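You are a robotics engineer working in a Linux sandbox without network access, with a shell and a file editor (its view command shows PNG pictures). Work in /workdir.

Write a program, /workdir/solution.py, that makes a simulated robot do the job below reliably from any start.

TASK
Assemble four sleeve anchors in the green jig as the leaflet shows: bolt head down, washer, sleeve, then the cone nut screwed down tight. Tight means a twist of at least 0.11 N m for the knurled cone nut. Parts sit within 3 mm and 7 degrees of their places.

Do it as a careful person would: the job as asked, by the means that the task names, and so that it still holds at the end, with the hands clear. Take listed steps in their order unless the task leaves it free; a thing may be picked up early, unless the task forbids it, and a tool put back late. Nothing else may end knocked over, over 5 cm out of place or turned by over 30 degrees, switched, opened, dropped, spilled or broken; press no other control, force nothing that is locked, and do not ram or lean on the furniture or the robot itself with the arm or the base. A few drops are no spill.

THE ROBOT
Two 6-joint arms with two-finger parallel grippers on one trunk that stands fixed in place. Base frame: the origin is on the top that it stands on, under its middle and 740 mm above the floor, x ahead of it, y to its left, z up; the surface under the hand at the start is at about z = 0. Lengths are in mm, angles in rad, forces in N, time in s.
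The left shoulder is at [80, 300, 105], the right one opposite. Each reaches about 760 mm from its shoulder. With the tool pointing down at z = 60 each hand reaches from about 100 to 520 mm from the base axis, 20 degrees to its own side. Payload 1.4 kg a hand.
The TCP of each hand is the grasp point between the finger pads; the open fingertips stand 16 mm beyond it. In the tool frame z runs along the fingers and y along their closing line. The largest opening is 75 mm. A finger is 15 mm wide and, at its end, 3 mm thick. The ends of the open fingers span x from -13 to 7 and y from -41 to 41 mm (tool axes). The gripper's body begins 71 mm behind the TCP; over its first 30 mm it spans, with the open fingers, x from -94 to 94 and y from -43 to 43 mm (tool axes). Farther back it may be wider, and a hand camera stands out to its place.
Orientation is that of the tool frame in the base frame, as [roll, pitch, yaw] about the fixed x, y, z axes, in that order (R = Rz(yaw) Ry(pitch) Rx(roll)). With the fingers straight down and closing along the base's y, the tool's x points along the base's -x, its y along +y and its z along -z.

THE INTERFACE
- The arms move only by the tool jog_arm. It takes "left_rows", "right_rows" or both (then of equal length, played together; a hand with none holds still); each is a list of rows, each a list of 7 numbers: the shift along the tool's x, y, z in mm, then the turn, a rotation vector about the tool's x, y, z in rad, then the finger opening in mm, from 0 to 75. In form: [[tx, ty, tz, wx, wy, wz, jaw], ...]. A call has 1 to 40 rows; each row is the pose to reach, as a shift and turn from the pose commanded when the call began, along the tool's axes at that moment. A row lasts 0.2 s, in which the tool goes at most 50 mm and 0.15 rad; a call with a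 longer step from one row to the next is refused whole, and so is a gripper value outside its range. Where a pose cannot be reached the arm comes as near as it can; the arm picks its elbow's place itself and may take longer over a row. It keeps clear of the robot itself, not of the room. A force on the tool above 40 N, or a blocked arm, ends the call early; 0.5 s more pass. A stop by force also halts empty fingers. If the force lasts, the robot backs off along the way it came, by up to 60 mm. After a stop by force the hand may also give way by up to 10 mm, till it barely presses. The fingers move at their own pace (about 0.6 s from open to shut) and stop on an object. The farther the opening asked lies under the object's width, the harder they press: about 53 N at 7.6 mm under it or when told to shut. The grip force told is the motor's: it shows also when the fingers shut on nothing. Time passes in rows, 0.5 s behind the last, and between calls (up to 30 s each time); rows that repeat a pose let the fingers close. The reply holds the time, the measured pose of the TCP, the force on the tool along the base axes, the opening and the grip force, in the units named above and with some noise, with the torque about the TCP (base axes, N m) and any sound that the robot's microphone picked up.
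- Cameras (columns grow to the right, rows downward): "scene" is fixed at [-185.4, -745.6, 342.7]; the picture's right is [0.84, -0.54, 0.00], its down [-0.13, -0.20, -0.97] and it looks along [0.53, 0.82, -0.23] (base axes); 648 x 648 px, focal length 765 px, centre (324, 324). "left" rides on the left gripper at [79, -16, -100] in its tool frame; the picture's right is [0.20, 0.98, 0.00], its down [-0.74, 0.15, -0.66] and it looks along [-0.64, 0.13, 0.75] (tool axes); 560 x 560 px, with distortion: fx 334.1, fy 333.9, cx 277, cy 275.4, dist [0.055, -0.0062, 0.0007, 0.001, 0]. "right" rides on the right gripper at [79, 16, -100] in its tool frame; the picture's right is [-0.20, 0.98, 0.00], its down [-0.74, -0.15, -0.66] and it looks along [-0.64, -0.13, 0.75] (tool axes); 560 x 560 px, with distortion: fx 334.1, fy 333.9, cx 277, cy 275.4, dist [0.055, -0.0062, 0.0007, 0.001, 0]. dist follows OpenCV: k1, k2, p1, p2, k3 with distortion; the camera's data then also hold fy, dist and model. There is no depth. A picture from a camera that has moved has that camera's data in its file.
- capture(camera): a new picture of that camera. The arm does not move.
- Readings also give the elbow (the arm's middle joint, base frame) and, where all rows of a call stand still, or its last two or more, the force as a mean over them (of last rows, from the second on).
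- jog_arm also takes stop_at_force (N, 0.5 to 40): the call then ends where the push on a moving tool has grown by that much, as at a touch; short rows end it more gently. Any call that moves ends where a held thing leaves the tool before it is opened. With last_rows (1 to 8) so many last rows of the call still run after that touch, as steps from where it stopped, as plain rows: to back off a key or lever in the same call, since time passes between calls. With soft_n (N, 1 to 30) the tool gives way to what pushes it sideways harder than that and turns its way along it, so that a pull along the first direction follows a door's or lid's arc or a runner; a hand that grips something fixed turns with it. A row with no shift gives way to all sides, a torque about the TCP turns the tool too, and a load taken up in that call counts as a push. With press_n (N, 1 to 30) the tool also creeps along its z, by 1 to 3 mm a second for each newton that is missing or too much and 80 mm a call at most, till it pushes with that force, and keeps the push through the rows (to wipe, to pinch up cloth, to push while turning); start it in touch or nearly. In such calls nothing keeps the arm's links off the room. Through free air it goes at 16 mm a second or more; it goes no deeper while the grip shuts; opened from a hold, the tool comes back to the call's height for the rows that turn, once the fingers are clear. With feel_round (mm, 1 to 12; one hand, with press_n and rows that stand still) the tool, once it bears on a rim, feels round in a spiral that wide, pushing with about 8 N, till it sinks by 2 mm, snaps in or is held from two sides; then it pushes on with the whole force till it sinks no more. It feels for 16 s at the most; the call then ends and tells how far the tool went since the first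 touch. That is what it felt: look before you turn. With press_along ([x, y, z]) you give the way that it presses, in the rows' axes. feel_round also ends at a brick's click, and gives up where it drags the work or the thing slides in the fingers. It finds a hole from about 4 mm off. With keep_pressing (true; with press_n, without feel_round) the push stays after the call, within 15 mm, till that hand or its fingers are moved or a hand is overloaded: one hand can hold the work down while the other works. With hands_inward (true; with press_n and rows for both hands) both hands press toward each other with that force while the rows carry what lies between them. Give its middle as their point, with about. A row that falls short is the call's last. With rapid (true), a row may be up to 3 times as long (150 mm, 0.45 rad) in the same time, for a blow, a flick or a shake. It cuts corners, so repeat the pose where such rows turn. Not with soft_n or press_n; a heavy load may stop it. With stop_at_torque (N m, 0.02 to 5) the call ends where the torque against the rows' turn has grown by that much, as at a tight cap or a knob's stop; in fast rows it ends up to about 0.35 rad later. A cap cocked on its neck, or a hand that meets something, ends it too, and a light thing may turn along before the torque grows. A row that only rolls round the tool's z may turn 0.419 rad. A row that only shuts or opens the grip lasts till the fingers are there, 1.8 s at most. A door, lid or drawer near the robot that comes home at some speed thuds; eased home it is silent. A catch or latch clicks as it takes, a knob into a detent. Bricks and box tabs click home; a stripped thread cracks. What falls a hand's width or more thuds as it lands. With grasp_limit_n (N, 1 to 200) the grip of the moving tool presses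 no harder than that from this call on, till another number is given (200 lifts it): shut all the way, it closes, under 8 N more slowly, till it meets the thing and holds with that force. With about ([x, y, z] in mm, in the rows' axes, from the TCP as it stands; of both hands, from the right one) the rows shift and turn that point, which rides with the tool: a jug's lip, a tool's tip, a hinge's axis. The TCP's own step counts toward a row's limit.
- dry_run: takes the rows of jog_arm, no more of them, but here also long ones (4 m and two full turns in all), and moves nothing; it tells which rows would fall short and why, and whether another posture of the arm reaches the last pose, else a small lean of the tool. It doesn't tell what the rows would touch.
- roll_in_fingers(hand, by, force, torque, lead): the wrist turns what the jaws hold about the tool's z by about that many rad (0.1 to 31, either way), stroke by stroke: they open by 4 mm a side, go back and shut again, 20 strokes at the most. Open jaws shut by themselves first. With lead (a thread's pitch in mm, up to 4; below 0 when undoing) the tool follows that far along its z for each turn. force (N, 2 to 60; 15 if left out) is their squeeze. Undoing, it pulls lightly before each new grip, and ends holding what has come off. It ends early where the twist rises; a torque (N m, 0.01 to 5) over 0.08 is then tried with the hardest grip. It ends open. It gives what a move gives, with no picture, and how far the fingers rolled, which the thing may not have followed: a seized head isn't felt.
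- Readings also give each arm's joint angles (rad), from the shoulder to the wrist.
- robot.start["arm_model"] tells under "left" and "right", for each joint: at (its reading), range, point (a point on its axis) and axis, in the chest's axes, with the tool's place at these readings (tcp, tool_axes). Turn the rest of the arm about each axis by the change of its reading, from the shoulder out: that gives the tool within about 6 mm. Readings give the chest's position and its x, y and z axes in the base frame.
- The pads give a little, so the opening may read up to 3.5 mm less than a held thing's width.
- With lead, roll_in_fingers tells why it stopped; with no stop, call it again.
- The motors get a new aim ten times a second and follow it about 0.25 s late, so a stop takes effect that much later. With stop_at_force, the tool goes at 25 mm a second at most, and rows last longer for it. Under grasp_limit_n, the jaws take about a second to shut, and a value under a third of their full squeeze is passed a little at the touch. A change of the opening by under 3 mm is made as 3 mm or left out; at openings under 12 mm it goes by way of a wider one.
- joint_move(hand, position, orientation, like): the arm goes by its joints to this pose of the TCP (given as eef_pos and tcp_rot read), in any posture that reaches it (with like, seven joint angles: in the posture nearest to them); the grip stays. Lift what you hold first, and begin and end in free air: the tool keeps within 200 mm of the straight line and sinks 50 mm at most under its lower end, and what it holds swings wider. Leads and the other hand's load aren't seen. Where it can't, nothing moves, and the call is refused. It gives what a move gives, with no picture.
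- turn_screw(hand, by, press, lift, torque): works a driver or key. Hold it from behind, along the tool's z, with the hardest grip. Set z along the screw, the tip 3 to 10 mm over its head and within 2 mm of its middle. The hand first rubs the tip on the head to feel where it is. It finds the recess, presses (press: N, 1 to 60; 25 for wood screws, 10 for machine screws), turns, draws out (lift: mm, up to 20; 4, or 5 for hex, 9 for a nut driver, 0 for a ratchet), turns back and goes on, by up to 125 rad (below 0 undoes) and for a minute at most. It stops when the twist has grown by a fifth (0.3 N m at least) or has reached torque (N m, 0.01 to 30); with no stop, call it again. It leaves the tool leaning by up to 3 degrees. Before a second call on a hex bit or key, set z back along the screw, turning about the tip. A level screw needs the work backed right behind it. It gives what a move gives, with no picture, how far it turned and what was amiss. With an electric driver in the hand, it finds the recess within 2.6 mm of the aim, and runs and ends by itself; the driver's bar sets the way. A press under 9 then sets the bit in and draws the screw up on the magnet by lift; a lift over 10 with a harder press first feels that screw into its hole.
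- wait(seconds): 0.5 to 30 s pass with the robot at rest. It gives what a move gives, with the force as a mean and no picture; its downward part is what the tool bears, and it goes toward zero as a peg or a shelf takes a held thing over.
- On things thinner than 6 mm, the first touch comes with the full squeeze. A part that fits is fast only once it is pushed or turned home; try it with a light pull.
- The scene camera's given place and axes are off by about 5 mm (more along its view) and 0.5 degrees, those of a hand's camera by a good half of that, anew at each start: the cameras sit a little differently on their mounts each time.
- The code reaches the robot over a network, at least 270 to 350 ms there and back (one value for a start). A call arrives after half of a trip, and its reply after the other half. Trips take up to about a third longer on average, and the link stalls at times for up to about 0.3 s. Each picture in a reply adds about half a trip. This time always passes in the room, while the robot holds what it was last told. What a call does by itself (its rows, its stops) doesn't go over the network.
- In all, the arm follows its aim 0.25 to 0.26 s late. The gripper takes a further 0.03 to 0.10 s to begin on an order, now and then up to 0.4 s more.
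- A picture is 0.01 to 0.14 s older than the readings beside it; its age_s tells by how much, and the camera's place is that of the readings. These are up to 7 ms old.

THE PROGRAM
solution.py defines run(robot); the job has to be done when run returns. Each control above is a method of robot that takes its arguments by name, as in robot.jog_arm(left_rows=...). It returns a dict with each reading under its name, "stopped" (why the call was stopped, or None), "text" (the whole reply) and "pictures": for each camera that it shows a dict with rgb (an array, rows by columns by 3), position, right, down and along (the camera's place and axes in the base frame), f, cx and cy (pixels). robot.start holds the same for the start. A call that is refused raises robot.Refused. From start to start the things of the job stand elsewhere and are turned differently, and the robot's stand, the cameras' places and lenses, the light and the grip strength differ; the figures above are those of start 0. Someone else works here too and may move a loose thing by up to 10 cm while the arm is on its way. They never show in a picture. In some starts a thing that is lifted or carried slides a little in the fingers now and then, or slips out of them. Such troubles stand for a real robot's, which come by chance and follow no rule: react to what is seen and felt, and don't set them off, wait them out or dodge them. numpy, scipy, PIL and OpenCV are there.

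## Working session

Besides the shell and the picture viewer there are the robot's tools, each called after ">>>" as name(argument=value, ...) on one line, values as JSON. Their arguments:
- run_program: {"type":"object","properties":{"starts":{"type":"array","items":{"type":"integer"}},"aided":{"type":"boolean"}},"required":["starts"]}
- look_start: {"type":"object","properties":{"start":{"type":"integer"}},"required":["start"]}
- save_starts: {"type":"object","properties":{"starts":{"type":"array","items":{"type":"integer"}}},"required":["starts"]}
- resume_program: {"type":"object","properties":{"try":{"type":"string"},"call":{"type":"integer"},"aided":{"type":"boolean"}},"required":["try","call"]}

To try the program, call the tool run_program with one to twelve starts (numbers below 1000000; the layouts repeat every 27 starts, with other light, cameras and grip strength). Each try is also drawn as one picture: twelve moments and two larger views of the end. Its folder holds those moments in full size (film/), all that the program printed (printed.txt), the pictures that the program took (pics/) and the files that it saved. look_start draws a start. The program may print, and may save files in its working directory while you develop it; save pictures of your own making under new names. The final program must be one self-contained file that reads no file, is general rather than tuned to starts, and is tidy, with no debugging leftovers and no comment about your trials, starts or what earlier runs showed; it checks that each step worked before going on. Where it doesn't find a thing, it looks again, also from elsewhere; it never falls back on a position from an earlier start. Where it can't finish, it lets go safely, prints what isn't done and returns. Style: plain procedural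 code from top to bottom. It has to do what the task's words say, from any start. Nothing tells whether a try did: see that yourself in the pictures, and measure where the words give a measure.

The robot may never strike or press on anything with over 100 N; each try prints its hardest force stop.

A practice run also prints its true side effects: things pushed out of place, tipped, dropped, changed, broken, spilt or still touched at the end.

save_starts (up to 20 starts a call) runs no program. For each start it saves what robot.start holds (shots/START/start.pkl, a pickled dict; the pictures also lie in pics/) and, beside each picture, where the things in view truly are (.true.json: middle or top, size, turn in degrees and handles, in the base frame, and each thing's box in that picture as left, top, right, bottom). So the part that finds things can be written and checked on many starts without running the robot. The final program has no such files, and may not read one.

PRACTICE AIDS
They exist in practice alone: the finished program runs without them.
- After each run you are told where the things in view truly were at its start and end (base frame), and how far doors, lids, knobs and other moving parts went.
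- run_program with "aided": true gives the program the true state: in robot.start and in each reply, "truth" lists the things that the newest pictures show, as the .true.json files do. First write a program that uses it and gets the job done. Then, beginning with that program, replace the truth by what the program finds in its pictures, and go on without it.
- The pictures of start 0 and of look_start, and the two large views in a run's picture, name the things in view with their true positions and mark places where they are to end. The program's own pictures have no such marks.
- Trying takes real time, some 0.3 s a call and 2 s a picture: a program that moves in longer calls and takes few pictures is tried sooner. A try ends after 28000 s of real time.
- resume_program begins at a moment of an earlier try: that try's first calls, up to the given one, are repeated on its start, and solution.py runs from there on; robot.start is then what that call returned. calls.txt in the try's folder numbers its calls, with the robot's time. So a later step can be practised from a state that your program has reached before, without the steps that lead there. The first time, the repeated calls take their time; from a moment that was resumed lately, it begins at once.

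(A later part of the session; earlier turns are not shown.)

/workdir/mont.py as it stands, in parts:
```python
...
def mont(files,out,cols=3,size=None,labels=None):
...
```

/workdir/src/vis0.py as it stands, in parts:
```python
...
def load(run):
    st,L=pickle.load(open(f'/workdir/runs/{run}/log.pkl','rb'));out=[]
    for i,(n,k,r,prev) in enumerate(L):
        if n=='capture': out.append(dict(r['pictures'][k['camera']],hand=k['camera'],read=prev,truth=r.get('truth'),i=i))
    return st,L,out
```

```bash
cd /workdir; cat src/p1_base.py; echo ------------; cat src/p2_vision.py
```

```text
"""Assemble four sleeve anchors in the green jig: bolts, washers, sleeves, then cone nuts.

Poses are 4 x 4 frames in the base frame, in mm. A part's frame has its origin in the middle of
its lower end and z along its axis. The arms' readings are off by millimetres and degrees, so every
picture of the jig and the two boards also corrects a model of each arm's errors.
"""
import cv2
import numpy as np
from scipy.spatial import ConvexHull
from scipy.spatial.transform import Rotation

HANDS = ("left", "right")
SIDE = {"left": -1.0, "right": 1.0}
DEG = np.pi / 180
X, Y, Z = np.eye(3)

arms = {}       # for each hand: its build, its last reading, the jaw order and the part it holds
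world = {}      # the robot, the calibration, the fixtures and the parts that are known


# ---------------------------------------------------------------- frames

def unit(v):
    return v / np.maximum(np.linalg.norm(v, axis=-1, keepdims=True), 1e-9)


def rot(vector):
    vector = np.array(vector, float)
    return Rotation.from_rotvec(vector.reshape(-1, 3)).as_matrix().reshape(vector.shape[:-1] + (3, 3))


def spin(axis, angle):
    return rot(np.asarray(angle, float)[..., None] * axis)


def rotvec(R):
    return Rotation.from_matrix(np.array(R).reshape(-1, 3, 3)).as_rotvec().reshape(R.shape[:-2] + (3,))


def frame(R=np.eye(3), p=(0, 0, 0)):
    p = np.asarray(p, float)
    T = np.zeros(np.broadcast_shapes(R.shape[:-2], p.shape[:-1]) + (4, 4))
    T[..., :3, :3], T[..., :3, 3], T[..., 3, 3] = R, p, 1
    return T


def inv(T):
    R = np.swapaxes(T[..., :3, :3], -1, -2)
    return frame(R, -(R @ T[..., :3, 3:])[..., 0])


def apply(T, points):
    """Points (n x 3) of the frame or frames T, in the outer frame."""
    return np.asarray(points, float) @ np.swapaxes(T[..., :3, :3], -1, -2) + T[..., None, :3, 3]


def spot(T, point):
    return T[..., :3, :3] @ np.asarray(point, float) + T[..., :3, 3]


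def shifted(T, by):
    return frame(T[..., :3, :3], T[..., :3, 3] + by)


def nudged(T, step, pivot):
    """T turned by step[3:] about the pivot and shifted by step[:3], along the outer axes."""
    R = rot(step[3:])
    return frame(R, pivot - R @ pivot + step[:3]) @ T


def gap(A, B):
    """The shift and the turn that lead from A to B."""
    turn = rotvec(B[..., :3, :3] @ np.swapaxes(A[..., :3, :3], -1, -2))
    return np.concatenate([B[..., :3, 3] - A[..., :3, 3], turn], -1)


def flat_pose(x, y, yaw, z=0.0):
    return frame(spin(Z, yaw), np.stack(np.broadcast_arrays(x, y, z), -1))


def wrap(angle, period=2 * np.pi):
    return (angle + period / 2) % period - period / 2


def grid(*axes):
    return np.stack(np.meshgrid(*axes, indexing="ij"), -1).reshape(-1, len(axes))


# ---------------------------------------------------------------- the arms and their errors

JOINTS = [0, 1, 3, 4, 5, 6]
CAMERA_MOUNT = {"left": frame(rot([-0.5992, -0.4879, 1.3038]), [78.7, -16.4, -100.2]),
                "right": frame(rot([-0.5144, -0.6326, 1.6897]), [78.7, 16.4, -100.2])}
LINK_WEIGHTS = np.array([1.2, 1.0, 0.45, 0.4, 0.7]) * 9.81e-3

# The calibration holds, for each arm, joint offsets, sag under load, play, the error of its foot and
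# that of its camera; behind the two arms follow x, y and yaw of each fixture.
OFFSET, SAG, PLAY, FOOT, MOUNT = (slice(0, 6), slice(6, 10), slice(10, 12), slice(12, 18), slice(18, 24))
ARM_MEAN = np.r_[np.zeros(6), np.array([0.05, 0.0, 0.3, 0.25, 0.15, 0.15]) * DEG,
                 np.zeros(6), np.zeros(6)]
ARM_SPREAD = np.r_[np.array([0.9, 0.7, 0.8, 1.9, 1.9, 3.0, 0.04, 0.08, 0.15, 0.3, 0.1, 0.15]) * DEG,
                   5, 5, 2.5, np.array([0.7, 0.9, 0.2]) * DEG, 1.8, 1.8, 3.5, np.full(3, 0.2 * DEG)]
FIXTURES = ("jig", "rack", "board")
SLOT = {"left": np.arange(24), "right": np.arange(24, 48),
        "jig": np.arange(48, 51), "rack": np.arange(51, 54), "board": np.arange(54, 57)}


def set_up_arm(hand, start):
    """Link lengths and joint ranges, from the model that the robot gives of itself."""
    model = start["arm_model"][hand]
    at, points = np.array(model["at"])[JOINTS], np.array(model["point"])[JOINTS] + start["chest position"]
    axes, tool = np.array(model["axis"])[JOINTS], np.array(model["tool_axes"])
    tcp = np.array(model["tcp"]) + start["chest position"]
    centre = points[4] + axes[4] * ((points[3] - points[4]) @ axes[4])
    fore = points[3] - points[2]
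    arms[hand] = dict(
        foot=np.r_[points[0, :2], points[1, 2]], neck=np.linalg.norm((points[1] - points[0])[:2]),
        upper=np.linalg.norm(points[2] - points[1]), fore=np.linalg.norm(fore),
        wrist=np.linalg.norm(centre - points[3]), tool=tool @ (tcp - centre) * [1, 0, 1],
        crook=at[1] + at[2] - np.arctan2(fore @ np.cross(axes[1], Z), fore[2]),
        range=np.array(model["range"])[JOINTS], jaw=75.0, held=None, fix=np.eye(4))


def chain(hand, q):
    """The tool's pose, and a point and the axis of each joint, for ideal joints at the angles q."""
    arm, side = arms[hand], SIDE[hand]
    swing = spin(Z, side * q[..., 0])
    shoulder = arm["foot"] + swing[..., 0] * arm["neck"]
    elbow = shoulder + (swing @ spin(Y, q[..., 1]))[..., 2] * arm["upper"]
    wrist = elbow + (swing @ spin(Y, q[..., 1] + q[..., 2] - arm["crook"]))[..., 2] * arm["fore"]
    bend = swing @ spin(Y, q[..., 1] + q[..., 2] + q[..., 3])
    centre = wrist + bend[..., 2] * arm["wrist"]
    R = bend @ spin(X, side * (q[..., 4] - np.pi / 2)) @ spin(Z, side * q[..., 5])
    points = np.stack([arm["foot"] + 0 * elbow, shoulder, elbow, wrist, centre, centre], -2)
    axes = np.stack([side * swing[..., 2]] + [swing[..., 1]] * 3 + [side * bend[..., 0], side * R[..., 2]], -2)
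    return frame(R, centre + R @ arm["tool"]), points, axes


def ideal_angles(hand, T):
    """The joint angles of an ideal arm for the pose T, and by how many mm the pose is within its span."""
    arm, side = arms[hand], SIDE[hand]
    centre = spot(T, -arm["tool"]) - arm["foot"]
    swing = np.arctan2(centre[..., 1], centre[..., 0])
    R = spin(Z, -swing) @ T[..., :3, :3]
    bend = np.arctan2(R[..., 0, 2], R[..., 2, 2]) % (2 * np.pi)
    out = np.hypot(centre[..., 0], centre[..., 1]) - arm["neck"] - arm["wrist"] * np.sin(bend)
    up = centre[..., 2] - arm["wrist"] * np.cos(bend)
    a, b, span = arm["upper"], arm["fore"], np.hypot(out, up)
    shoulder = np.arctan2(out, up) - np.arccos(np.clip((a * a + span ** 2 - b * b) / (2 * a * span), -1, 1))
    elbow = np.arccos(np.clip((span ** 2 - a * a - b * b) / (2 * a * b), -1, 1)) + arm["crook"]
    R = spin(Y, -bend) @ R
    yaw, roll = np.arctan2(-R[..., 1, 2], R[..., 2, 2]), np.arctan2(-R[..., 0, 1], R[..., 0, 0])
    q = [side * swing, shoulder, elbow, bend - shoulder - elbow, np.pi / 2 + side * yaw, side * roll]
    return np.stack(q, -1), a + b - span


def gravity_torques(hand, q):
    T, points, axes = chain(hand, q)
    masses = np.stack([points[..., 1:3, :].mean(-2), points[..., 2:4, :].mean(-2), points[..., 3:5, :].mean(-2),
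                       points[..., 4, :], spot(T, [-40, 0, -85])], -2)
    lever = masses[..., None, :, :] - points[..., 1:5, None, :]
    moment = axes[..., 1:5, None, 1] * lever[..., 0] - axes[..., 1:5, None, 0] * lever[..., 1]
    return (moment * LINK_WEIGHTS * np.triu(np.ones((4, 5)))).sum(-1)


def joint_errors(hand, q, error):
    torque = gravity_torques(hand, q)
    off = error[..., OFFSET] + np.zeros(q.shape)
    off[..., 1:5] += error[..., SAG] * torque
    off[..., 3:5] += error[..., PLAY] * np.tanh(torque[..., 2:] / 0.1)
    return off


def foot_error(hand, error):
    R, foot = rot(error[..., FOOT][..., 3:]), arms[hand]["foot"] * [1, 1, 0.6]
    return frame(R, foot - R @ foot + error[..., FOOT][..., :3])


def arm_error(hand):
    return world["state"][SLOT[hand]]


def modelled_pose(hand, q, error):
    return foot_error(hand, error) @ chain(hand, q + joint_errors(hand, q, error))[0]


def camera_mount(hand, error):
    return CAMERA_MOUNT[hand] @ frame(rot(error[..., MOUNT][..., 3:]), error[..., MOUNT][..., :3])


def true_pose(hand, q=None):
    """Where the tool truly is: the error model, and what the last picture showed beyond it."""
    return modelled_pose(hand, arms[hand]["q"] if q is None else q, arm_error(hand)) @ arms[hand]["fix"]


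def motor_angles(hand, T):
    """The readings at which the tool truly stands at T, and how far inside the joints' ranges they lie."""
    error, limits = arm_error(hand), arms[hand]["range"]
    q, slack = ideal_angles(hand, inv(foot_error(hand, error)) @ T @ inv(arms[hand]["fix"]))
    q = q - joint_errors(hand, q - error[OFFSET], error)
    room = np.minimum(q - limits[:, 0], limits[:, 1] - q).min(-1)
    return q, np.minimum(room, (slack - 8) / 150)


def note_reading(reply):
    for hand in HANDS:
        read = frame(Rotation.from_euler("xyz", reply[hand + "_tcp_rot"]).as_matrix(), reply[hand + "_eef_pos"])
        arms[hand].update(read=read, q=ideal_angles(hand, read)[0], opening=reply[hand + "_opening"],
                          force=np.array(reply[hand + "_contact_force"]),
                          torque=np.array(reply[hand + "_ft_torque"]))
    return reply


def set_up(robot):
    world.update(robot=robot, state=np.r_[ARM_MEAN, ARM_MEAN, np.zeros(9)], found=set(), leaflet=None, parts=[],
                 spread=np.diag(np.r_[ARM_SPREAD, ARM_SPREAD, np.ones(9)] ** 2))
    for hand in HANDS:
        set_up_arm(hand, robot.start)
    note_reading(robot.start)


------------
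# ---------------------------------------------------------------- shapes
# A shape has straight edges, rings and round walls that show in pictures, and convex solids that hide them.

def solid(corners):
    corners = np.array(corners, float)
    middle = corners.mean(0)
    return dict(planes=np.unique(np.round(ConvexHull(corners).equations, 5), axis=0), corners=corners,
                middle=middle, radius=np.linalg.norm(corners - middle, axis=1).max())


def polygon(radius, z, sides, x=0.0, y=0.0, phase=0.0):
    angle = phase + np.arange(sides) * 2 * np.pi / sides
    return np.c_[x + radius * np.cos(angle), y + radius * np.sin(angle), np.full(sides, z)]


def hexagon(across, z, x=0.0):
    return polygon(across / np.sqrt(3), z, 6, x, phase=30 * DEG)


def rectangle(length, width, z, y=0.0):
    return np.array([[1, 1, 0], [-1, 1, 0], [-1, -1, 0], [1, -1, 0]]) * [length / 2, width / 2, 0] + [0, y, z]


def edge(a, b, step):
    """Points along a straight edge, each with its direction."""
    a, b = np.array(a, float), np.array(b, float)
    count = max(int(np.linalg.norm(b - a) / step), 1)
    share = np.linspace(0, 1, count + 2)[1:-1, None]
    return np.c_[a + share * (b - a), np.tile(unit(b - a), (count, 1))]


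def loop(corners, step):
    return np.vstack([edge(a, b, step) for a, b in zip(corners, np.roll(corners, -1, 0))])


def ring(radius, z, count, x=0.0, y=0.0):
    return np.c_[polygon(radius, z, count, x, y), polygon(1, 0, count, phase=np.pi / 2)]


def turned(profile, x=0.0, y=0.0):
    return solid(np.vstack([polygon(radius, z, 16, x, y) for radius, z in profile]))


def slab(length, width, low, high, y=0.0, step=5.0):
    under, over = rectangle(length, width, low, y), rectangle(length, width, high, y)
    return [loop(under, step), loop(over, step)], solid(np.vstack([under, over]))


def shape(edges, solids, walls=()):
    return dict(edges=np.vstack(edges), solids=solids, walls=walls)


SOCKETS = (-75.0, -25.0, 25.0, 75.0)
PEGS = (-85.5, -28.5, 28.5, 85.5)
DIM = dict(jl=208.8, jw=68.7, j0=2.9, j1=19.85, floor=20.65, rim=28.0,
           rl=229., rw=119., r0=0.5, r1=11.6, bl=227., bw=35., b0=12., b1=27.7, by=32., hole=12.,
           sl=229., sw=119., s0=0.5, s1=11.6, pr=5., p1=30., p2=20., py=32.,
           head=8., af=19., shank=6., neck=79., tip=5., top=80.,
           wr=15., wb=6.6, w0=0.2, w1=3.9, sr=8.9, sb=6.8, sl0=0., sl1=58., se=8.7,
           n0=7.6, n1=9.2, nk=8.5, nb=6.3, nz0=0., nz1=20., nb0=6.3)


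def make_shapes(d):
    edges, plate = slab(d["jl"], d["jw"], d["j0"], d["j1"])
    solids = [plate]
    for x in SOCKETS:
        loops = [hexagon(32.2, d["rim"], x), hexagon(32.2, d["floor"], x),
                 hexagon(22.45, d["rim"], x), hexagon(19.7, d["floor"], x)]
        edges += [loop(corners, 3.2) for corners in loops]
        solids += [solid(np.vstack([corners[[k - 1, k]] for corners in loops])) for k in range(6)]
    jig = shape(edges, solids)

    edges, plate = slab(d["rl"], d["rw"], d["r0"], d["r1"])
    more, bar = slab(d["bl"], d["bw"], d["b0"], d["b1"], d["by"])
    rack = shape(edges + more + [ring(d["hole"], d["b1"], 20, x, 32) for x in PEGS], [plate, bar])

    edges, plate = slab(d["sl"], d["sw"], d["s0"], d["s1"])
    pegs = [(x, y, top) for x in PEGS for y, top in ((d["py"], d["p1"]), (-d["py"], d["p2"]))]
    board = shape(edges + [ring(d["pr"], top, 10, x, y) for x, y, top in pegs],
                  [plate] + [turned([(d["pr"], 12), (d["pr"], top)], x, y) for x, y, top in pegs],
                  [(x, y, d["pr"], 13, d["pr"], top - 1, 3) for x, y, top in pegs])

    under, over = hexagon(d["af"], 0), hexagon(d["af"], d["head"])
    bolt = shape([loop(under, 2.1), loop(over, 2.1), ring(d["tip"], d["top"], 20)]
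                 + [edge(a, b, 2.5) for a, b in zip(under, over)],
                 [solid(np.vstack([under, over])), turned([(d["shank"], 8), (d["shank"], d["neck"]), (d["tip"], d["top"])])],
                 [(0, 0, d["shank"], 12, d["shank"], 77, 22)])
    washer = shape([ring(d["wr"], d["w0"], 36), ring(d["wr"], d["w1"], 36), ring(d["wb"], 4, 18), ring(d["wb"], 0, 18)],
                   [turned([(d["wr"], 0), (d["wr"], 4)])])
    sleeve = shape([ring(radius, z, 24) for radius in (d["se"], d["sb"]) for z in (d["sl0"], d["sl1"])],
                   [turned([(d["sr"] - 0.2, d["sl0"]), (d["sr"] - 0.2, d["sl1"])])], [(0, 0, d["sr"], 2, d["sr"], 56, 20)])
    nut = shape([ring(d["n0"], d["nz0"], 24), ring(d["nb0"], d["nz0"], 18), ring(d["n1"], d["nz1"], 26), ring(d["nb"], d["nz1"], 20)],
                [turned([(d["n0"], d["nz0"]), (d["n1"], d["nk"]), (d["n1"], d["nz1"])])],
                [(0, 0, d["n0"], d["nz0"], d["n1"], d["nk"], 6), (0, 0, d["n1"], d["nk"], d["n1"], d["nz1"], 8)])
    return dict(jig=jig, rack=rack, board=board, bolt=bolt, washer=washer, sleeve=sleeve, nut=nut)


SHAPES = make_shapes(DIM)

# Cuts through a finger: z, then x of its back and its front, then y of its inner and its outer face.
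FINGER = np.array([[15.3, -6.5, 6.3, 0, 3], [-12, -30, 6, 1, 7.6], [-40, -55, 7, 2, 19.2], [-66, -92, 8, 2, 31]])
FINGER_EDGES = np.vstack([edge([5.67, 3.15, 13.63], [5.86, 7.55, -11.89], 2), edge([5.86, 7.55, -11.89], [6.08, 19.1, -40], 2.2),
                          edge([-6.79, -0.33, 14.42], [-55.11, 2.5, -40], 4.5), edge([6.51, 0.51, 16.43], [-6.79, -0.33, 14.42], 4),
                          edge([5.67, 3.15, 13.63], [6.51, 0.51, 16.43], 3)])


def gripper_solids(opening, grow):
    solids = [solid(grid([-95, 22], [-75, 75], [-100, -64]))]
    for sign in (1, -1):
        cuts = [grid([back - grow, front + grow], sign * (opening / 2 + np.array([inner - grow, outer + grow])),
                     [z + grow * (z > 0)]) for z, back, front, inner, outer in FINGER]
        solids += [solid(np.vstack(cuts[:2])), solid(np.vstack(cuts[1:]))]
    return solids


def fixture_pose(name):
    return flat_pose(*world["state"][SLOT[name]])


def hidden(points, eye, solids):
    """Which points the solids hide from the eye."""
    length = np.linalg.norm(eye - points, axis=1)
    way, out = unit(eye - points), np.zeros(len(points), bool)
    for body in solids:
        near = np.flatnonzero(np.linalg.norm(np.cross(body["middle"] - points, way), axis=1) < body["radius"])
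        if len(near):
            planes = body["planes"]
            rate = way[near] @ planes[:, :3].T
            rate = np.where(np.abs(rate) < 1e-9, 1e-9, rate)
            cut = -(points[near] @ planes[:, :3].T + planes[:, 3] + 0.05) / rate
            enter = np.maximum(np.where(rate < 0, cut, -1e9).max(1), 0.6)
            out[near] |= enter < np.minimum(np.where(rate > 0, cut, 1e9).min(1), length[near])
    return out


def contour(form, eye):
    """The edges of a shape, and the outlines of its round walls as seen from the eye."""
    edges = [form["edges"]]
    for x, y, r0, z0, r1, z1, count in form["walls"]:
        slope, away = (r1 - r0) / (z1 - z0), np.hypot(eye[0] - x, eye[1] - y)
        share = (r0 + slope * (eye[2] - z0)) / max(away, 1e-6)
        if abs(share) < 0.95:
            for sign in (1, -1):
                angle = np.arctan2(eye[1] - y, eye[0] - x) + sign * np.arccos(share)
                out = np.array([np.cos(angle), np.sin(angle), 0])
                a, b = out * r0 + [x, y, z0], out * r1 + [x, y, z1]
                edges.append(edge(a, b, np.linalg.norm(b - a) / (count + 0.5)))
    return np.vstack(edges)


# ---------------------------------------------------------------- pictures

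def project(view, points):
    """Pixels of points that are given in the camera's frame."""
    depth = np.maximum(points[..., 2], 1.0)
    x, y = np.clip(points[..., 0] / depth, -1.6, 1.6), np.clip(points[..., 1] / depth, -1.6, 1.6)
    k1, k2, p1, p2, k3 = view["dist"]
    r = x * x + y * y
    scale = 1 + r * (k1 + r * (k2 + r * k3))
    return np.stack([view["f"] * (x * scale + 2 * p1 * x * y + p2 * (r + 2 * x * x)) + view["cx"],
                     view["fy"] * (y * scale + p1 * (r + 2 * y * y) + 2 * p2 * x * y) + view["cy"]], -1)


def in_picture(view, points, pixels, border=4):
    size = np.array(view["rgb"].shape[1::-1])
    return (points[..., 2] > 20) & (pixels > border).all(-1) & (pixels < size - 1 - border).all(-1)


def sample(image, pixels):
    flat = pixels.reshape(-1, 2).astype(np.float32)
    padded = np.vstack([flat, np.zeros((-len(flat) % 1024 or 1024 * (len(flat) == 0), 2), np.float32)])
    values = cv2.remap(image, padded.reshape(-1, 1024, 2), None, cv2.INTER_LINEAR, borderMode=cv2.BORDER_REPLICATE)
    return values.reshape((-1,) + image.shape[2:])[:len(flat)].reshape(pixels.shape[:-1] + image.shape[2:])


def make_view(hand, picture):
    """A picture, with the arm's state and with what is needed to measure in it."""
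    rgb = np.asarray(picture["rgb"])
    view = dict(hand=hand, rgb=rgb, f=picture["f"], fy=picture.get("fy", picture["f"]), cx=picture["cx"], cy=picture["cy"],
                dist=picture.get("dist", np.zeros(5)), q=arms[hand]["q"], opening=arms[hand]["opening"],
                held=arms[hand]["held"], tone=cv2.GaussianBlur(np.sqrt(rgb.astype(np.float32) + 8) * 16, (0, 0), 0.6))
    view["gripper"] = gripper_solids(view["opening"], 0.9)
    view["mount"] = camera_mount(hand, arm_error(hand))
    view["pose"] = true_pose(hand) @ view["mount"]
    return view


def visible_edges(view, form, T, screens):
    """The edges of a shape at T (in the camera's frame) that show: points, pixels and normals.

    screens lists (solids, pose in the camera's frame) of all else that may be in the way.
    """
    eye = inv(T)[:3, 3]
    edges = contour(form, eye)
    points = apply(T, edges[:, :3])
    pixels = project(view, points)
    along = project(view, points + 0.5 * edges[:, 3:] @ T[:3, :3].T) - pixels
    keep = in_picture(view, points, pixels) & (np.linalg.norm(along, axis=1) > 0.12)
    for solids, pose in [(form["solids"], T)] + screens:
        if keep.any():
            back = inv(pose)
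            keep[keep] = ~hidden(apply(back, points[keep]), back[:3, 3], solids)
    return edges[keep, :3], pixels[keep], unit(along[keep])[:, ::-1] * [1, -1]


def nearest_edges(image, pixels, normals, reach):
    """How far along each normal the picture has an edge, and how strong it is."""
    steps = np.arange(-reach - 1.5, reach + 1.51, 0.5)
    line = pixels[:, None] + steps[None, :, None] * normals[:, None]
    profile = sum(sample(image, line + k * (normals[:, ::-1] * [1, -1])[:, None]) for k in (-1, 0, 1)) / 3
    slope = profile[:, 3:] - profile[:, :-3]
    slope, steps = np.linalg.norm(slope[:, 1:] + slope[:, :-1], axis=2) / 2, steps[2:-2]
    peak = (slope[:, 1:-1] >= slope[:, :-2]) & (slope[:, 1:-1] > slope[:, 2:])
    best = np.argmax(peak * np.sqrt(slope[:, 1:-1]) * np.exp(-(steps[1:-1] / reach) ** 2), 1) + 1
    row = np.arange(len(pixels))
    a, b, c = slope[row, best - 1], slope[row, best], slope[row, best + 1]
    found = peak[row, best - 1]
    return np.where(found, steps[best] + 0.25 * (a - c) / np.minimum(a - 2 * b + c, -1e-6), reach), b * found


def match_edges(view, form, T, screens, reach):
    points, pixels, normals = visible_edges(view, form, T, screens)
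    offset, strength = nearest_edges(view["tone"], pixels, normals, reach)
    weight = np.clip(strength / 12, 0, 1) ** 2
    return dict(points=points, seen=pixels + offset[:, None] * normals, normals=normals, weight=weight,
                good=np.clip(strength / 9, 0, 1) * np.exp(-0.5 * (offset / 0.8) ** 2))


def edge_equations(view, match, pose_of, guess, reach):
    """Normal equations for the unknowns behind pose_of, which gives a shape's pose in the camera's frame."""
    poses = np.array([pose_of(guess + step) for step in np.vstack([0 * guess, np.eye(len(guess)) * 1e-4])])
    miss = ((match["seen"] - project(view, apply(poses, match["points"]))) * match["normals"]).sum(-1)
    rate = (miss[0] - miss[1:]) / 1e-4
    weight = match["weight"] / (1 + (miss[0] / max(reach / 4, 0.45)) ** 2) ** (1 if reach > 2 else 2) / max(reach / 2, 1)
    return rate * weight @ rate.T, rate @ (weight * miss[0])


def solve_edges(terms, spread, reaches, guess=None):
    """Fit unknowns with the prior covariance spread to edges. Each term is (view, shape, pose_of, screens).

    Gives the unknowns, their covariance and the last matches.
    """
    prior = np.linalg.inv(spread)
    guess = np.zeros(len(spread)) if guess is None else guess
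    for reach in reaches:
        matches = [match_edges(view, form, pose_of(guess), screens, reach) for view, form, pose_of, screens in terms]
        for _ in range(2):
            H, b = prior.copy(), -prior @ guess
            for (view, _, pose_of, _), match in zip(terms, matches):
                if len(match["points"]):
                    more, pull = edge_equations(view, match, pose_of, guess, reach)
                    H, b = H + more, b + pull
            guess = guess + np.linalg.solve(H, b)
    return guess, np.linalg.inv(H), matches


def quality(matches):
    good = np.concatenate([match["good"] for match in matches])
    return good.sum() / (len(good) + 6)


def screens_for(view, camera, skip=None):
    """The gripper, the parts and the fixtures, but for skip, as they stand in the camera's frame."""
    back, tool = inv(camera), inv(view["mount"])
    screens = [(view["gripper"], tool)]
    if view["held"] is not None and view["held"] is not skip:
        screens.append((SHAPES[view["held"]["kind"]]["solids"], tool @ view["held"]["grip"]))
    screens += [(SHAPES[part["kind"]]["solids"], back @ part["pose"]) for part in world["parts"]
                if part is not skip and part["pose"] is not None]
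    return screens
```

```bash
cd /workdir; cat src/vis0.py | head -80; cat t6.py | head -120; cat t7.py; ls v | head -80; cat mont.py
```

```text
import sys; sys.path.insert(0,'/workdir/src')
from kin import *
from scipy.spatial import ConvexHull
np.set_printoptions(precision=2,suppress=True,linewidth=170)
def cam_pose(p):
    U,_,V=np.linalg.svd(np.array([p['right'],p['down'],p['along']]).T)
    return frame(U@V,p['position'])
def apply(T,P): return P@T[:3,:3].T+T[:3,3]
def project(p,X):
    z=np.maximum(X[...,2],1.);x=np.clip(X[...,0]/z,-1.6,1.6);y=np.clip(X[...,1]/z,-1.6,1.6)
    k1,k2,p1,p2,k3=p.get('dist',np.zeros(5));r=x*x+y*y;s=1+r*(k1+r*(k2+r*k3))
    return np.stack([p['f']*(x*s+2*p1*x*y+p2*(r+2*x*x))+p['cx'],p.get('fy',p['f'])*(y*s+p1*(r+2*y*y)+2*p2*x*y)+p['cy']],-1)
def sample(img,uv):
    sh=uv.shape[:-1];m=uv.reshape(-1,2).astype(np.float32);n=len(m);pad=(-n)%1024
    m=np.vstack([m,np.zeros((pad,2),np.float32)]).reshape(-1,1024,2)
    o=cv2.remap(img,m,None,cv2.INTER_LINEAR,borderMode=cv2.BORDER_REPLICATE)
    return o.reshape((-1,)+img.shape[2:])[:n].reshape(sh+img.shape[2:])
def solid(V): return np.unique(np.round(ConvexHull(V).equations,5),axis=0)
def hidden(P,eye,solids,eps=0.6):
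    D=eye-P;L=np.linalg.norm(D,axis=1);D=D/L[:,None];out=np.zeros(len(P),bool)
    for E in solids:
        num=-(P@E[:,:3].T+E[:,3]+0.05);den=D@E[:,:3].T;den=np.where(np.abs(den)<1e-9,1e-9,den);t=num/den
        lo=np.maximum(np.where(den<0,t,-1e9).max(1),eps);hi=np.minimum(np.where(den>0,t,1e9).min(1),L)
        out|=lo<hi
    return out
def seg(a,b,step=3.,trim=1.5):
    a=np.array(a,float);b=np.array(b,float);L=np.linalg.norm(b-a);d=(b-a)/L;n=max(int((L-2*trim)/step)+1,1)
    s=np.linspace(trim,L-trim,n) if n>1 else np.array([L/2])
    return np.c_[a+s[:,None]*d,np.tile(d,(n,1))]
def green(rgb):
    f=cv2.GaussianBlur(rgb.astype(np.float32),(0,0),0.8)
    return (f[...,1]-np.maximum(f[...,0],0.9*f[...,2]))/(f[...,1]+f[...,0]+12)
def find_edges(img,uv,nrm,reach,sign=None):
    s=np.arange(-reach-1.5,reach+1.51,0.5);tan=nrm[:,::-1]*[1,-1]
    prof=sum(sample(img,uv[:,None]+s[None,:,None]*nrm[:,None]+k*tan[:,None]) for k in(-1,0,1))/3
    g=prof[:,3:]-prof[:,:-3]; g=(g[:,1:]+g[:,:-1])/2; s=s[2:-2]
    g=np.linalg.norm(g,axis=2) if g.ndim==3 else (np.abs(g) if sign is None else np.maximum(g*sign[:,None],0))
    pk=(g[:,1:-1]>=g[:,:-2])&(g[:,1:-1]>g[:,2:])
    k=np.argmax(np.where(pk,np.sqrt(g[:,1:-1])*np.exp(-0.5*(s[1:-1]/reach)**2*2),0),1)+1;i=np.arange(len(uv))
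    a,b,c=g[i,k-1],g[i,k],g[i,k+1]
    return s[k]+0.25*(a-c)/np.minimum(a-2*b+c,-1e-6),np.where(pk[i,k-1],b,0)
def draw(p,sets,zoom=2,box=None):
    im=cv2.resize(p['rgb'][...,::-1],None,fx=zoom,fy=zoom,interpolation=cv2.INTER_CUBIC)
    for uv,col in sets:
        for u in uv: cv2.circle(im,tuple(int(round(((x+.5)*zoom-.5)*8)) for x in u),6,col,-1,cv2.LINE_AA,3)
    if box is not None: im=im[box[1]*zoom:box[3]*zoom,box[0]*zoom:box[2]*zoom]
    return im
def load(run):
    st,L=pickle.load(open(f'/workdir/runs/{run}/log.pkl','rb'));out=[]
    for i,(n,k,r,prev) in enumerate(L):
        if n=='capture': out.append(dict(r['pictures'][k['camera']],hand=k['camera'],read=prev,truth=r.get('truth'),i=i))
    return st,L,out
from src.vis0 import *
from mont import mont
MOUNT={'left':frame(rot([-0.5992,-0.4879,1.3038]),[78.7,-16.4,-100.2]),'right':frame(rot([-0.5144,-0.6326,1.6897]),[78.7,16.4,-100.2])}
V0=np.array([[4,1.6,16],[4,0,16],[-4,0,16],[5.5,5,-3],[8,22,-40],[-38,1,-40],[7,1,-40.]])
ED=[(0,3,12),(3,4,14),(2,5,16),(1,2,3),(0,1,1),(1,6,10)]
def edges(V,jaw):
    out=[];tag=[]
    for s in(1,-1):
        W=(V+[0,jaw/2,0])*[1,s,1]
        for t,(a,b,k) in enumerate(ED):
            f=np.linspace(0,1,k+2)[1:-1,None];d=W[b]-W[a];out.append(np.c_[W[a]+f*d,np.tile(d/np.linalg.norm(d),(k,1))]);tag+=[t]*k
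    return np.vstack(out),np.array(tag)
pics=[]
st,L,P=load('006_start12')
for p in P[:12]: pics.append((p,p['read'][p['hand']+'_opening'],(12,p['hand'])))
st,L,P=load('004_start2')
for p,j in zip(P[3:6],(75,40.1,19.9)): pics.append((p,j,(2,p['hand'])))
for s in range(40):
    t=pickle.load(open(f'shots/{s}/start.pkl','rb'))
    for h in MOUNT: pics.append((dict(t['pictures'][h],hand=h),t[h+'_opening'],(s,h)))
from scipy.optimize import least_squares
p0=pics[1][0];Mi=inv(MOUNT['right']@frame(None,[-.3,3.7,1.2]))
obs={0:[(75,-1,181,236.7),(30.1,-1,233.3,227.7),(30.1,1,320.5,213.5),(0,-1,272.5,220.7),(0,1,280,220.5),(75,1,375.5,202)],1:[(75,-1,184.5,236.3),(30.1,-1,237,227.5),(30.1,1,315.5,213.3),(0,1,276.3,220)],2:[(75,-1,196,255),(30.1,-1,246,246)],3:[(75,-1,152,282),(75,1,413,239.5),(30.1,-1,212,273),(30.1,1,342,252),(0,-1,257,266),(0,1,294,260)]}
for k,o in obs.items():
    f=least_squares(lambda v:np.r_[np.concatenate([project(p0,apply(Mi,(v+[0,j/2,0])*[1,s,1]))-[a,b] for j,s,a,b in o]),(v-V0[k])*[.02,2 if k in(1,2) else .02,.02]],V0[k]);V0[k]=f.x;print(k,f.x,abs(f.fun).max())
V0[4:]=[[7,19.5,-40],[-54,2,-40],[8,2,-40]]
keys=sorted({k for _,_,k in pics});m={k:np.zeros(6) for k in keys};V=V0.copy()
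imgs=[cv2.GaussianBlur(np.sqrt(p['rgb'].astype(np.float32)+8)*16,(0,0),0.6) for p,_,_ in pics]
def pr(p,k,E,mm): return project(p,apply(inv(MOUNT[k[1]]@frame(rot(mm[3:]),mm[:3])),E))
for (p,jaw,k),im in zip(pics,imgs):
    if jaw<70 or any(m[k]): continue
    E,tag=edges(V,jaw);E=E[(tag<3)|(tag==4)|(tag==0)];best=(-1,)
    g=im.sum(2);gx=cv2.Sobel(cv2.GaussianBlur(g,(0,0),1.5),-1,1,0);gy=cv2.Sobel(cv2.GaussianBlur(g,(0,0),1.5),-1,0,1);G=np.dstack([gx,gy])
    u=pr(p,k,E[:,:3],np.zeros(6));d=pr(p,k,E[:,:3]+E[:,3:],np.zeros(6))-u;d/=np.linalg.norm(d,axis=1)[:,None];n=d[:,::-1]*[1,-1]
    grid=np.stack(np.meshgrid(*[np.arange(-7,7.1,1)]*3),-1).reshape(-1,3)
    X=apply(inv(MOUNT[k[1]]),E[:,:3]);sc=np.sqrt(abs((sample(G,project(p,X[None]-grid[:,None]))*n).sum(2))).sum(1)
    m[k][:3]=grid[sc.argmax()]
for reach in(4,3,3,2,2,2,1.5,1.5,1.5):
    N=21+6*len(keys);A=np.zeros((N,N));b=np.zeros(N);R=[];TT=[]
    for (p,jaw,k),im in zip(pics,imgs):
        E,tag=edges(V,jaw);u=pr(p,k,E[:,:3],m[k]);d=pr(p,k,E[:,:3]+E[:,3:]*.3,m[k])-u;d/=np.linalg.norm(d,axis=1)[:,None];n=d[:,::-1]*[1,-1]
        off,s=find_edges(im,u,n,reach);w=np.clip(s/25,0,1)**2/(1+(off/(reach*.25))**2)*(1 if k in((12,'left'),(12,'right'),(2,'left')) else .3)
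        side=np.sign(E[:,1]);cam=MOUNT[k[1]][1,3];inner=side*(side*jaw/2-cam)
        w*=np.where((tag==2)|(tag==3),inner>np.where(tag==2,14,22),np.where(tag==5,inner<-1,1))
        J=np.zeros((len(u),N));j=21+6*keys.index(k)
        for c in range(21): J[:,c]=((pr(p,k,edges(V+np.eye(21)[c].reshape(7,3)*.01,jaw)[0][:,:3],m[k])-u)*n).sum(1)/.01
        for c in range(6): J[:,j+c]=((pr(p,k,E[:,:3],m[k]+np.eye(6)[c]*1e-4)-u)*n).sum(1)/1e-4
        A+=J.T@(J*w[:,None]);b+=J.T@(w*off);R.append(off[w>.03]);TT.append(tag[w>.03])
    sig=np.r_[np.full(21,2.),np.tile([2.5]*3+[.004]*3,len(keys))];sig[[14,17,20]]=.01;sig[[4,7]]=.1;sig[[12,15]]=8;x=np.r_[(V-V0).ravel(),np.concatenate([m[k] for k in keys])]
    d=np.linalg.solve(A+np.diag(.3/sig**2),b-.3*x/sig**2);V+=d[:21].reshape(7,3)
    for i,k in enumerate(keys): m[k]+=d[21+6*i:27+6*i]
    R=np.concatenate(R);TT=np.concatenate(TT);print(reach,[np.median(abs(R[TT==t])).round(2).item() for t in range(6)])
print(V);M=np.array([m[k] for k in keys]);M[:,3:]*=57.3
for i in(0,1): print(M[i::2].mean(0),M[i::2].std(0))
for s in(2,3,12):print(s,M[2*s],M[2*s+1])
mont([draw(p,[(pr(p,k,edges(V,jaw)[0][:,:3],m[k]),(0,0,255))],2,(90,190,470,380)) for p,jaw,k in[pics[i] for i in(0,7,11,14,30,41)]],'v/a.png',2)
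import pickle,types,sys
exec(open('/workdir/src/p1_base.py').read()+open('/workdir/src/p2_vision.py').read())
np.set_printoptions(precision=2,suppress=True,linewidth=170)
st,L=pickle.load(open('runs/006_start12/log.pkl','rb'))
set_up(types.SimpleNamespace(start=st));print({k:v for k,v in arms['left'].items() if k in('foot','neck','upper','fore','wrist','tool','crook')})
e=[]
for n,k,r,prev in L:
    if n=='jog_arm':
        note_reading(r)
        for h in HANDS: e.append(np.r_[np.degrees(arms[h]['q']-np.array(r[h+'_joint angles'])[JOINTS]),np.abs(gap(chain(h,arms[h]['q'])[0],arms[h]['read'])).max(),np.abs(motor_angles(h,true_pose(h))[0]-arms[h]['q']).max()*57])
e=np.array(e);print(e.mean(0),e.std(0),abs(e).max(0))
a.png
calib.pkl
jigfit.pkl
m1.png
import sys,cv2,numpy as np
def mont(files,out,cols=3,size=None,labels=None):
    ims=[]
    for i,f in enumerate(files):
        im=cv2.imread(f) if isinstance(f,str) else f
        if size: im=cv2.resize(im,(size,int(size*im.shape[0]/im.shape[1])),interpolation=cv2.INTER_AREA if size<im.shape[1] else cv2.INTER_CUBIC)
        im=im.copy()
        lab=labels[i] if labels else (f.split('/')[-1] if isinstance(f,str) else '')
        cv2.putText(im,lab,(4,14),0,0.45,(0,0,255),1)
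        ims.append(im)
    h=max(i.shape[0] for i in ims);w=max(i.shape[1] for i in ims)
    rows=(len(ims)+cols-1)//cols
    M=np.zeros((rows*h,cols*w,3),np.uint8)
    for k,im in enumerate(ims): M[k//cols*h:k//cols*h+im.shape[0],k%cols*w:k%cols*w+im.shape[1]]=im
    cv2.imwrite(out,M)
if __name__=='__main__':
    mont(sys.argv[4:],sys.argv[1],int(sys.argv[2]),int(sys.argv[3]) or None)
```

View /workdir/start0/pics/000_scene.png

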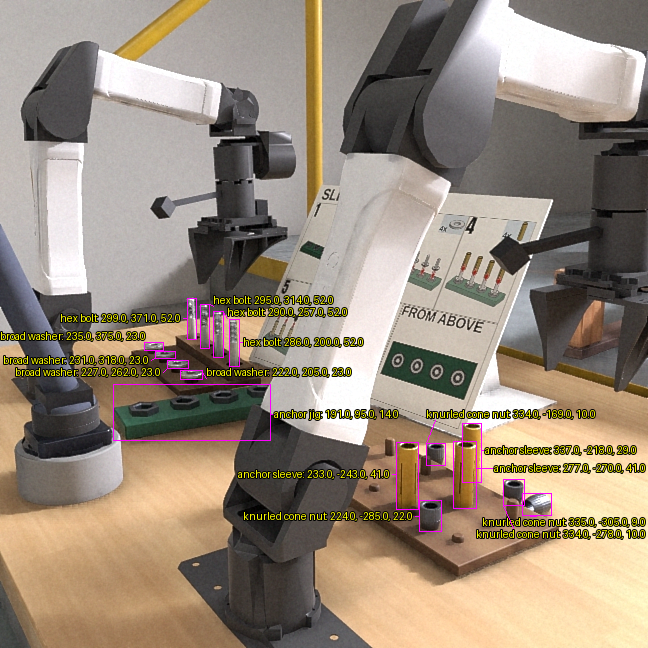

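```bash
cd /workdir; cat > t8.py <<'E'
from src.vis0 import *
from mont import mont
st,L,P=load('006_start12')
idx=[16,19,22,26,30,33,37,41,46]
mont([P[i]['rgb'][...,::-1] for i in idx],'v/a.png',3,480,[str(i) for i in idx])
for i in range(16,50): print(i,P[i]['hand'],P[i]['read'][P[i]['hand']+'_eef_pos'],np.round(P[i]['read'][P[i]['hand']+'_tcp_rot'],2))
for t in P[30]['truth']: print(t['name'],t['centre'],t['size'],t['yaw'],t.get('tilt'))
E
python t8.py
```

```text
16 left [244.1, 328.9, 135.1] [-3.06  0.33  2.62]
17 left [273.4, 303.2, 156.6] [2.71 0.26 1.36]
18 left [196.2, 324.8, 149.6] [2.98 0.66 2.54]
19 left [239.4, 300.2, 161.8] [-3.06  0.48  2.77]
20 left [224.3, 331.9, 156.2] [-2.73 -0.17 -1.7 ]
21 left [232.0, 213.7, 154.5] [ 3.1   0.39 -3.09]
22 left [304.1, 317.3, 134.6] [-2.99  0.19  2.63]
23 left [285.9, 258.5, 150.2] [-2.7  -0.08 -2.1 ]
24 left [233.7, 252.0, 127.0] [-3.13  0.63  2.86]
25 left [241.3, 236.9, 173.7] [ 3.   -0.01  1.93]
26 left [230.6, 225.7, 181.2] [-2.92  0.57 -2.49]
27 left [230.1, 296.6, 158.6] [ 3.12  0.15 -2.13]
28 left [220.4, 272.2, 164.5] [2.78 0.13 1.78]
29 left [223.8, 300.1, 141.5] [3.06 0.16 1.48]
30 right [204.2, -253.0, 177.3] [3.01 0.38 2.86]
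31 right [264.4, -185.1, 105.4] [ 3.13 -0.06 -3.12]
32 right [186.6, -214.3, 119.1] [2.98 0.4  2.62]
33 right [263.6, -206.1, 189.6] [-2.84 -0.02 -1.9 ]
34 right [143.9, -212.2, 148.6] [-2.62  0.43 -1.94]
35 right [244.3, -200.7, 155.9] [ 3.03  0.12 -1.6 ]
36 right [293.2, -239.3, 134.3] [-2.97  0.01 -2.02]
37 right [214.9, -262.9, 175.2] [-2.86  0.31 -2.73]
38 right [274.5, -283.9, 153.1] [ 3.07  0.01 -2.1 ]
39 right [229.0, -218.8, 128.2] [ 3.08 -0.09 -1.98]
40 right [181.8, -182.6, 80.7] [-3.    0.22 -2.  ]
41 right [181.7, -183.1, 80.2] [-3.    0.22 -2.  ]
42 right [243.1, -268.3, 72.0] [-3.02 -0.5   3.08]
43 right [195.0, -203.3, 80.0] [-2.67  0.01 -0.93]
44 right [235.2, -225.3, 79.7] [-2.67 -0.12  2.69]
45 right [207.0, -221.0, 72.5] [-3.    0.49 -2.84]
46 right [210.6, -439.0, 77.9] [-2.82 -0.21  1.36]
47 right [289.4, -368.1, 85.8] [-3.12 -0.25 -2.23]
48 right [264.7, -385.5, 75.1] [3.02 0.06 2.06]
49 right [188.5, -382.8, 93.6] [-2.97  0.13  1.32]
anchor jig [193.0, 25.0, 14.0] [210.0, 70.0, 28.0] 177.0 0
hex bolt [297.0, 369.0, 52.0] [19.0, 22.0, 80.0] -86.0 0
broad washer [233.0, 364.0, 23.0] [30.0, 29.0, 4.0] -86.0 0
anchor sleeve [159.0, -152.0, 9.0] [18.0, 17.0, 58.0] -90.0 90
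hex bolt [301.0, 312.0, 52.0] [19.0, 22.0, 80.0] -86.0 0
broad washer [237.0, 307.0, 23.0] [30.0, 29.0, 4.0] -86.0 0
anchor sleeve [227.0, -384.0, 9.0] [18.0, 17.0, 58.0] 0.0 90
hex bolt [305.0, 255.0, 52.0] [19.0, 22.0, 80.0] -86.0 0
broad washer [241.0, 251.0, 23.0] [30.0, 29.0, 4.0] -86.0 0
anchor sleeve [366.0, -267.0, 9.0] [18.0, 17.0, 58.0] -90.0 90
hex bolt [310.0, 199.0, 52.0] [19.0, 22.0, 80.0] -86.0 0
broad washer [246.0, 194.0, 23.0] [30.0, 29.0, 4.0] -86.0 0
anchor sleeve [338.0, -157.0, 29.0] [18.0, 17.0, 58.0] -65.0 0
knurled cone nut [249.0, -135.0, 22.0] [19.0, 18.0, 20.0] -173.0 0
knurled cone nut [186.0, -218.0, 9.0] [19.0, 18.0, 20.0] -90.0 90
knurled cone nut [336.0, -211.0, 10.0] [19.0, 18.0, 20.0] -159.0 0
```

View /workdir/v/a.png

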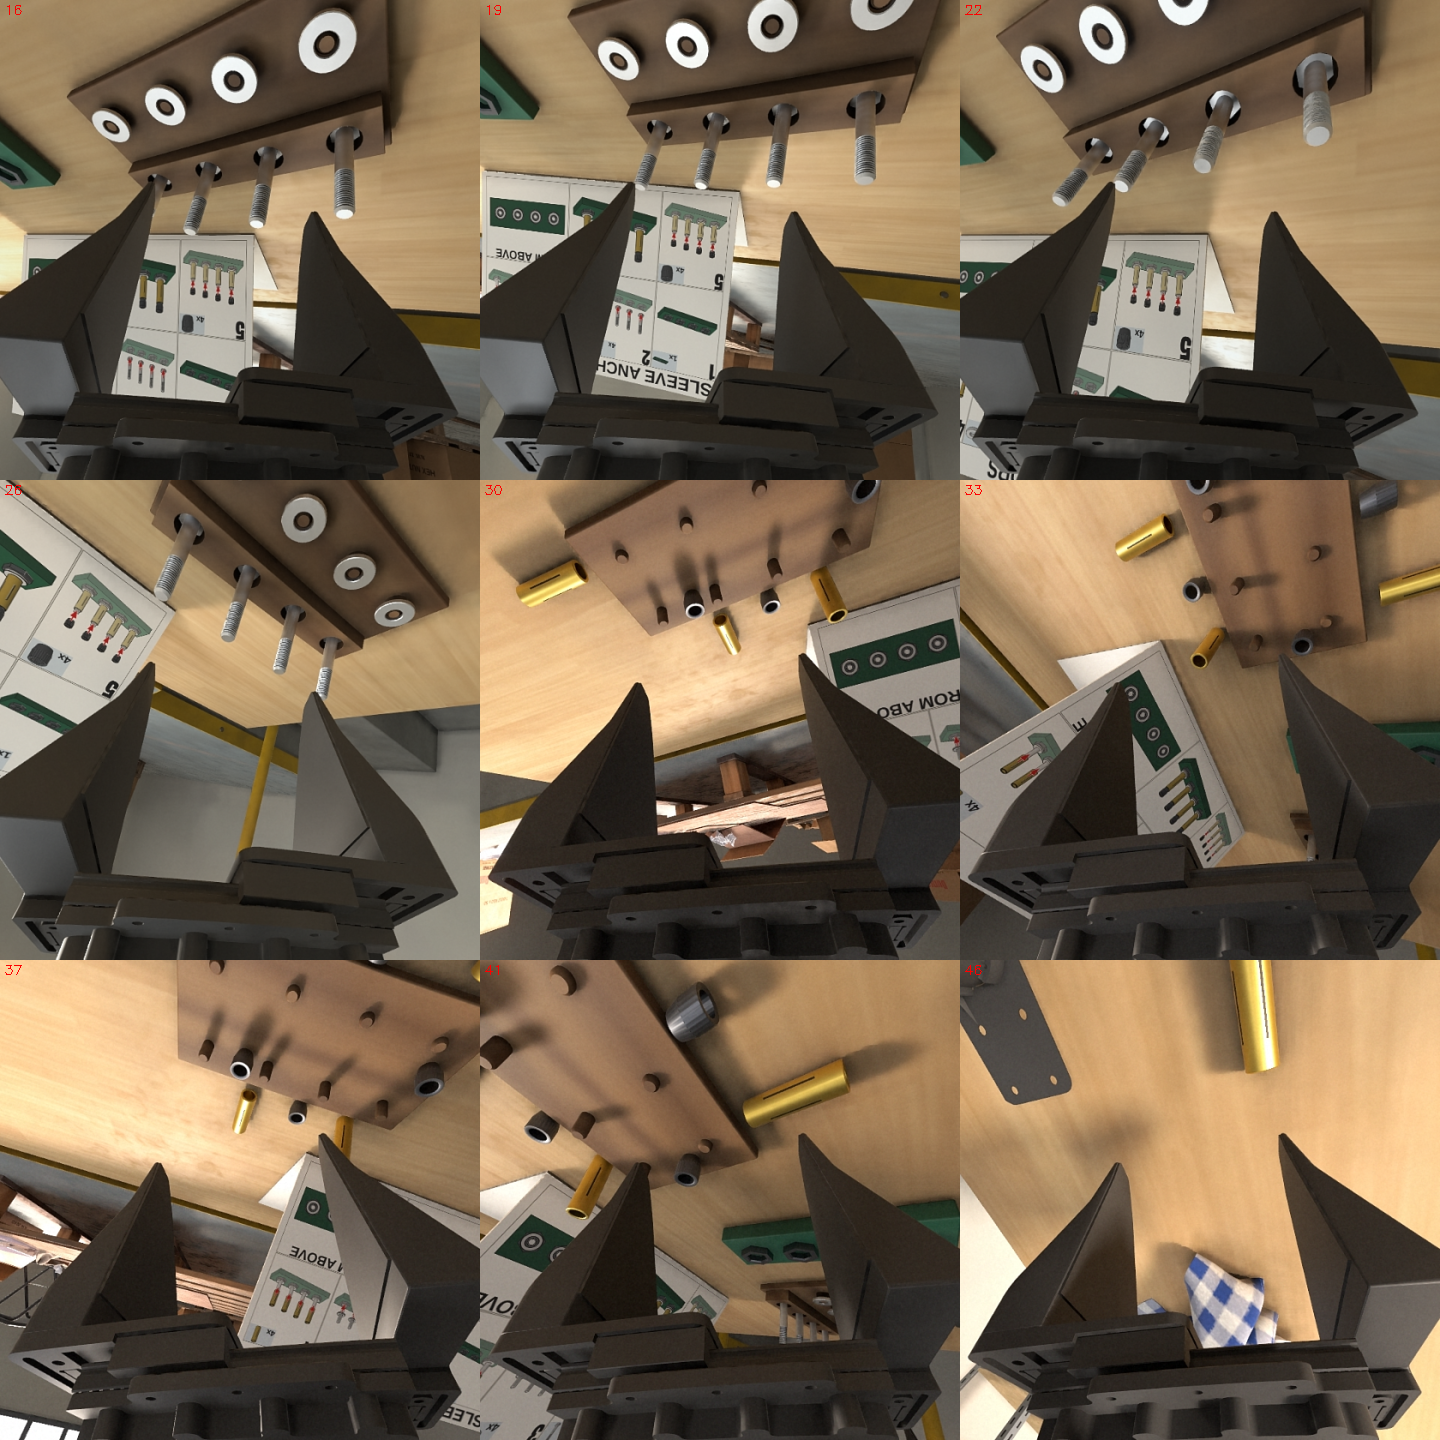

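```bash
cd /workdir; cat > t8.py <<'E'
import pickle,numpy as np,cv2
from mont import mont
ims=[]
for s in range(0,40,2):
    t=pickle.load(open(f'shots/{s}/start.pkl','rb'))
    h='left' if s%4 else 'right'
    rgb=t['pictures'][h]['rgb'][:260]
    L=np.log(cv2.GaussianBlur(rgb.astype(np.float32),(0,0),1.5)+6)
    red=L[...,0]-2*L[...,1]+L[...,2];blue=L[...,2]-L[...,0]
    a=np.clip(128+red*400,0,255).astype(np.uint8);b=np.clip(200+blue*150,0,255).astype(np.uint8)
    ims.append(np.hstack([rgb[...,::-1],np.dstack([a]*3),np.dstack([b]*3)]))
mont(ims,'v/a.png',2,780,[str(s) for s in range(0,40,2)])
E
python t8.py
```

```text
(no output)
```

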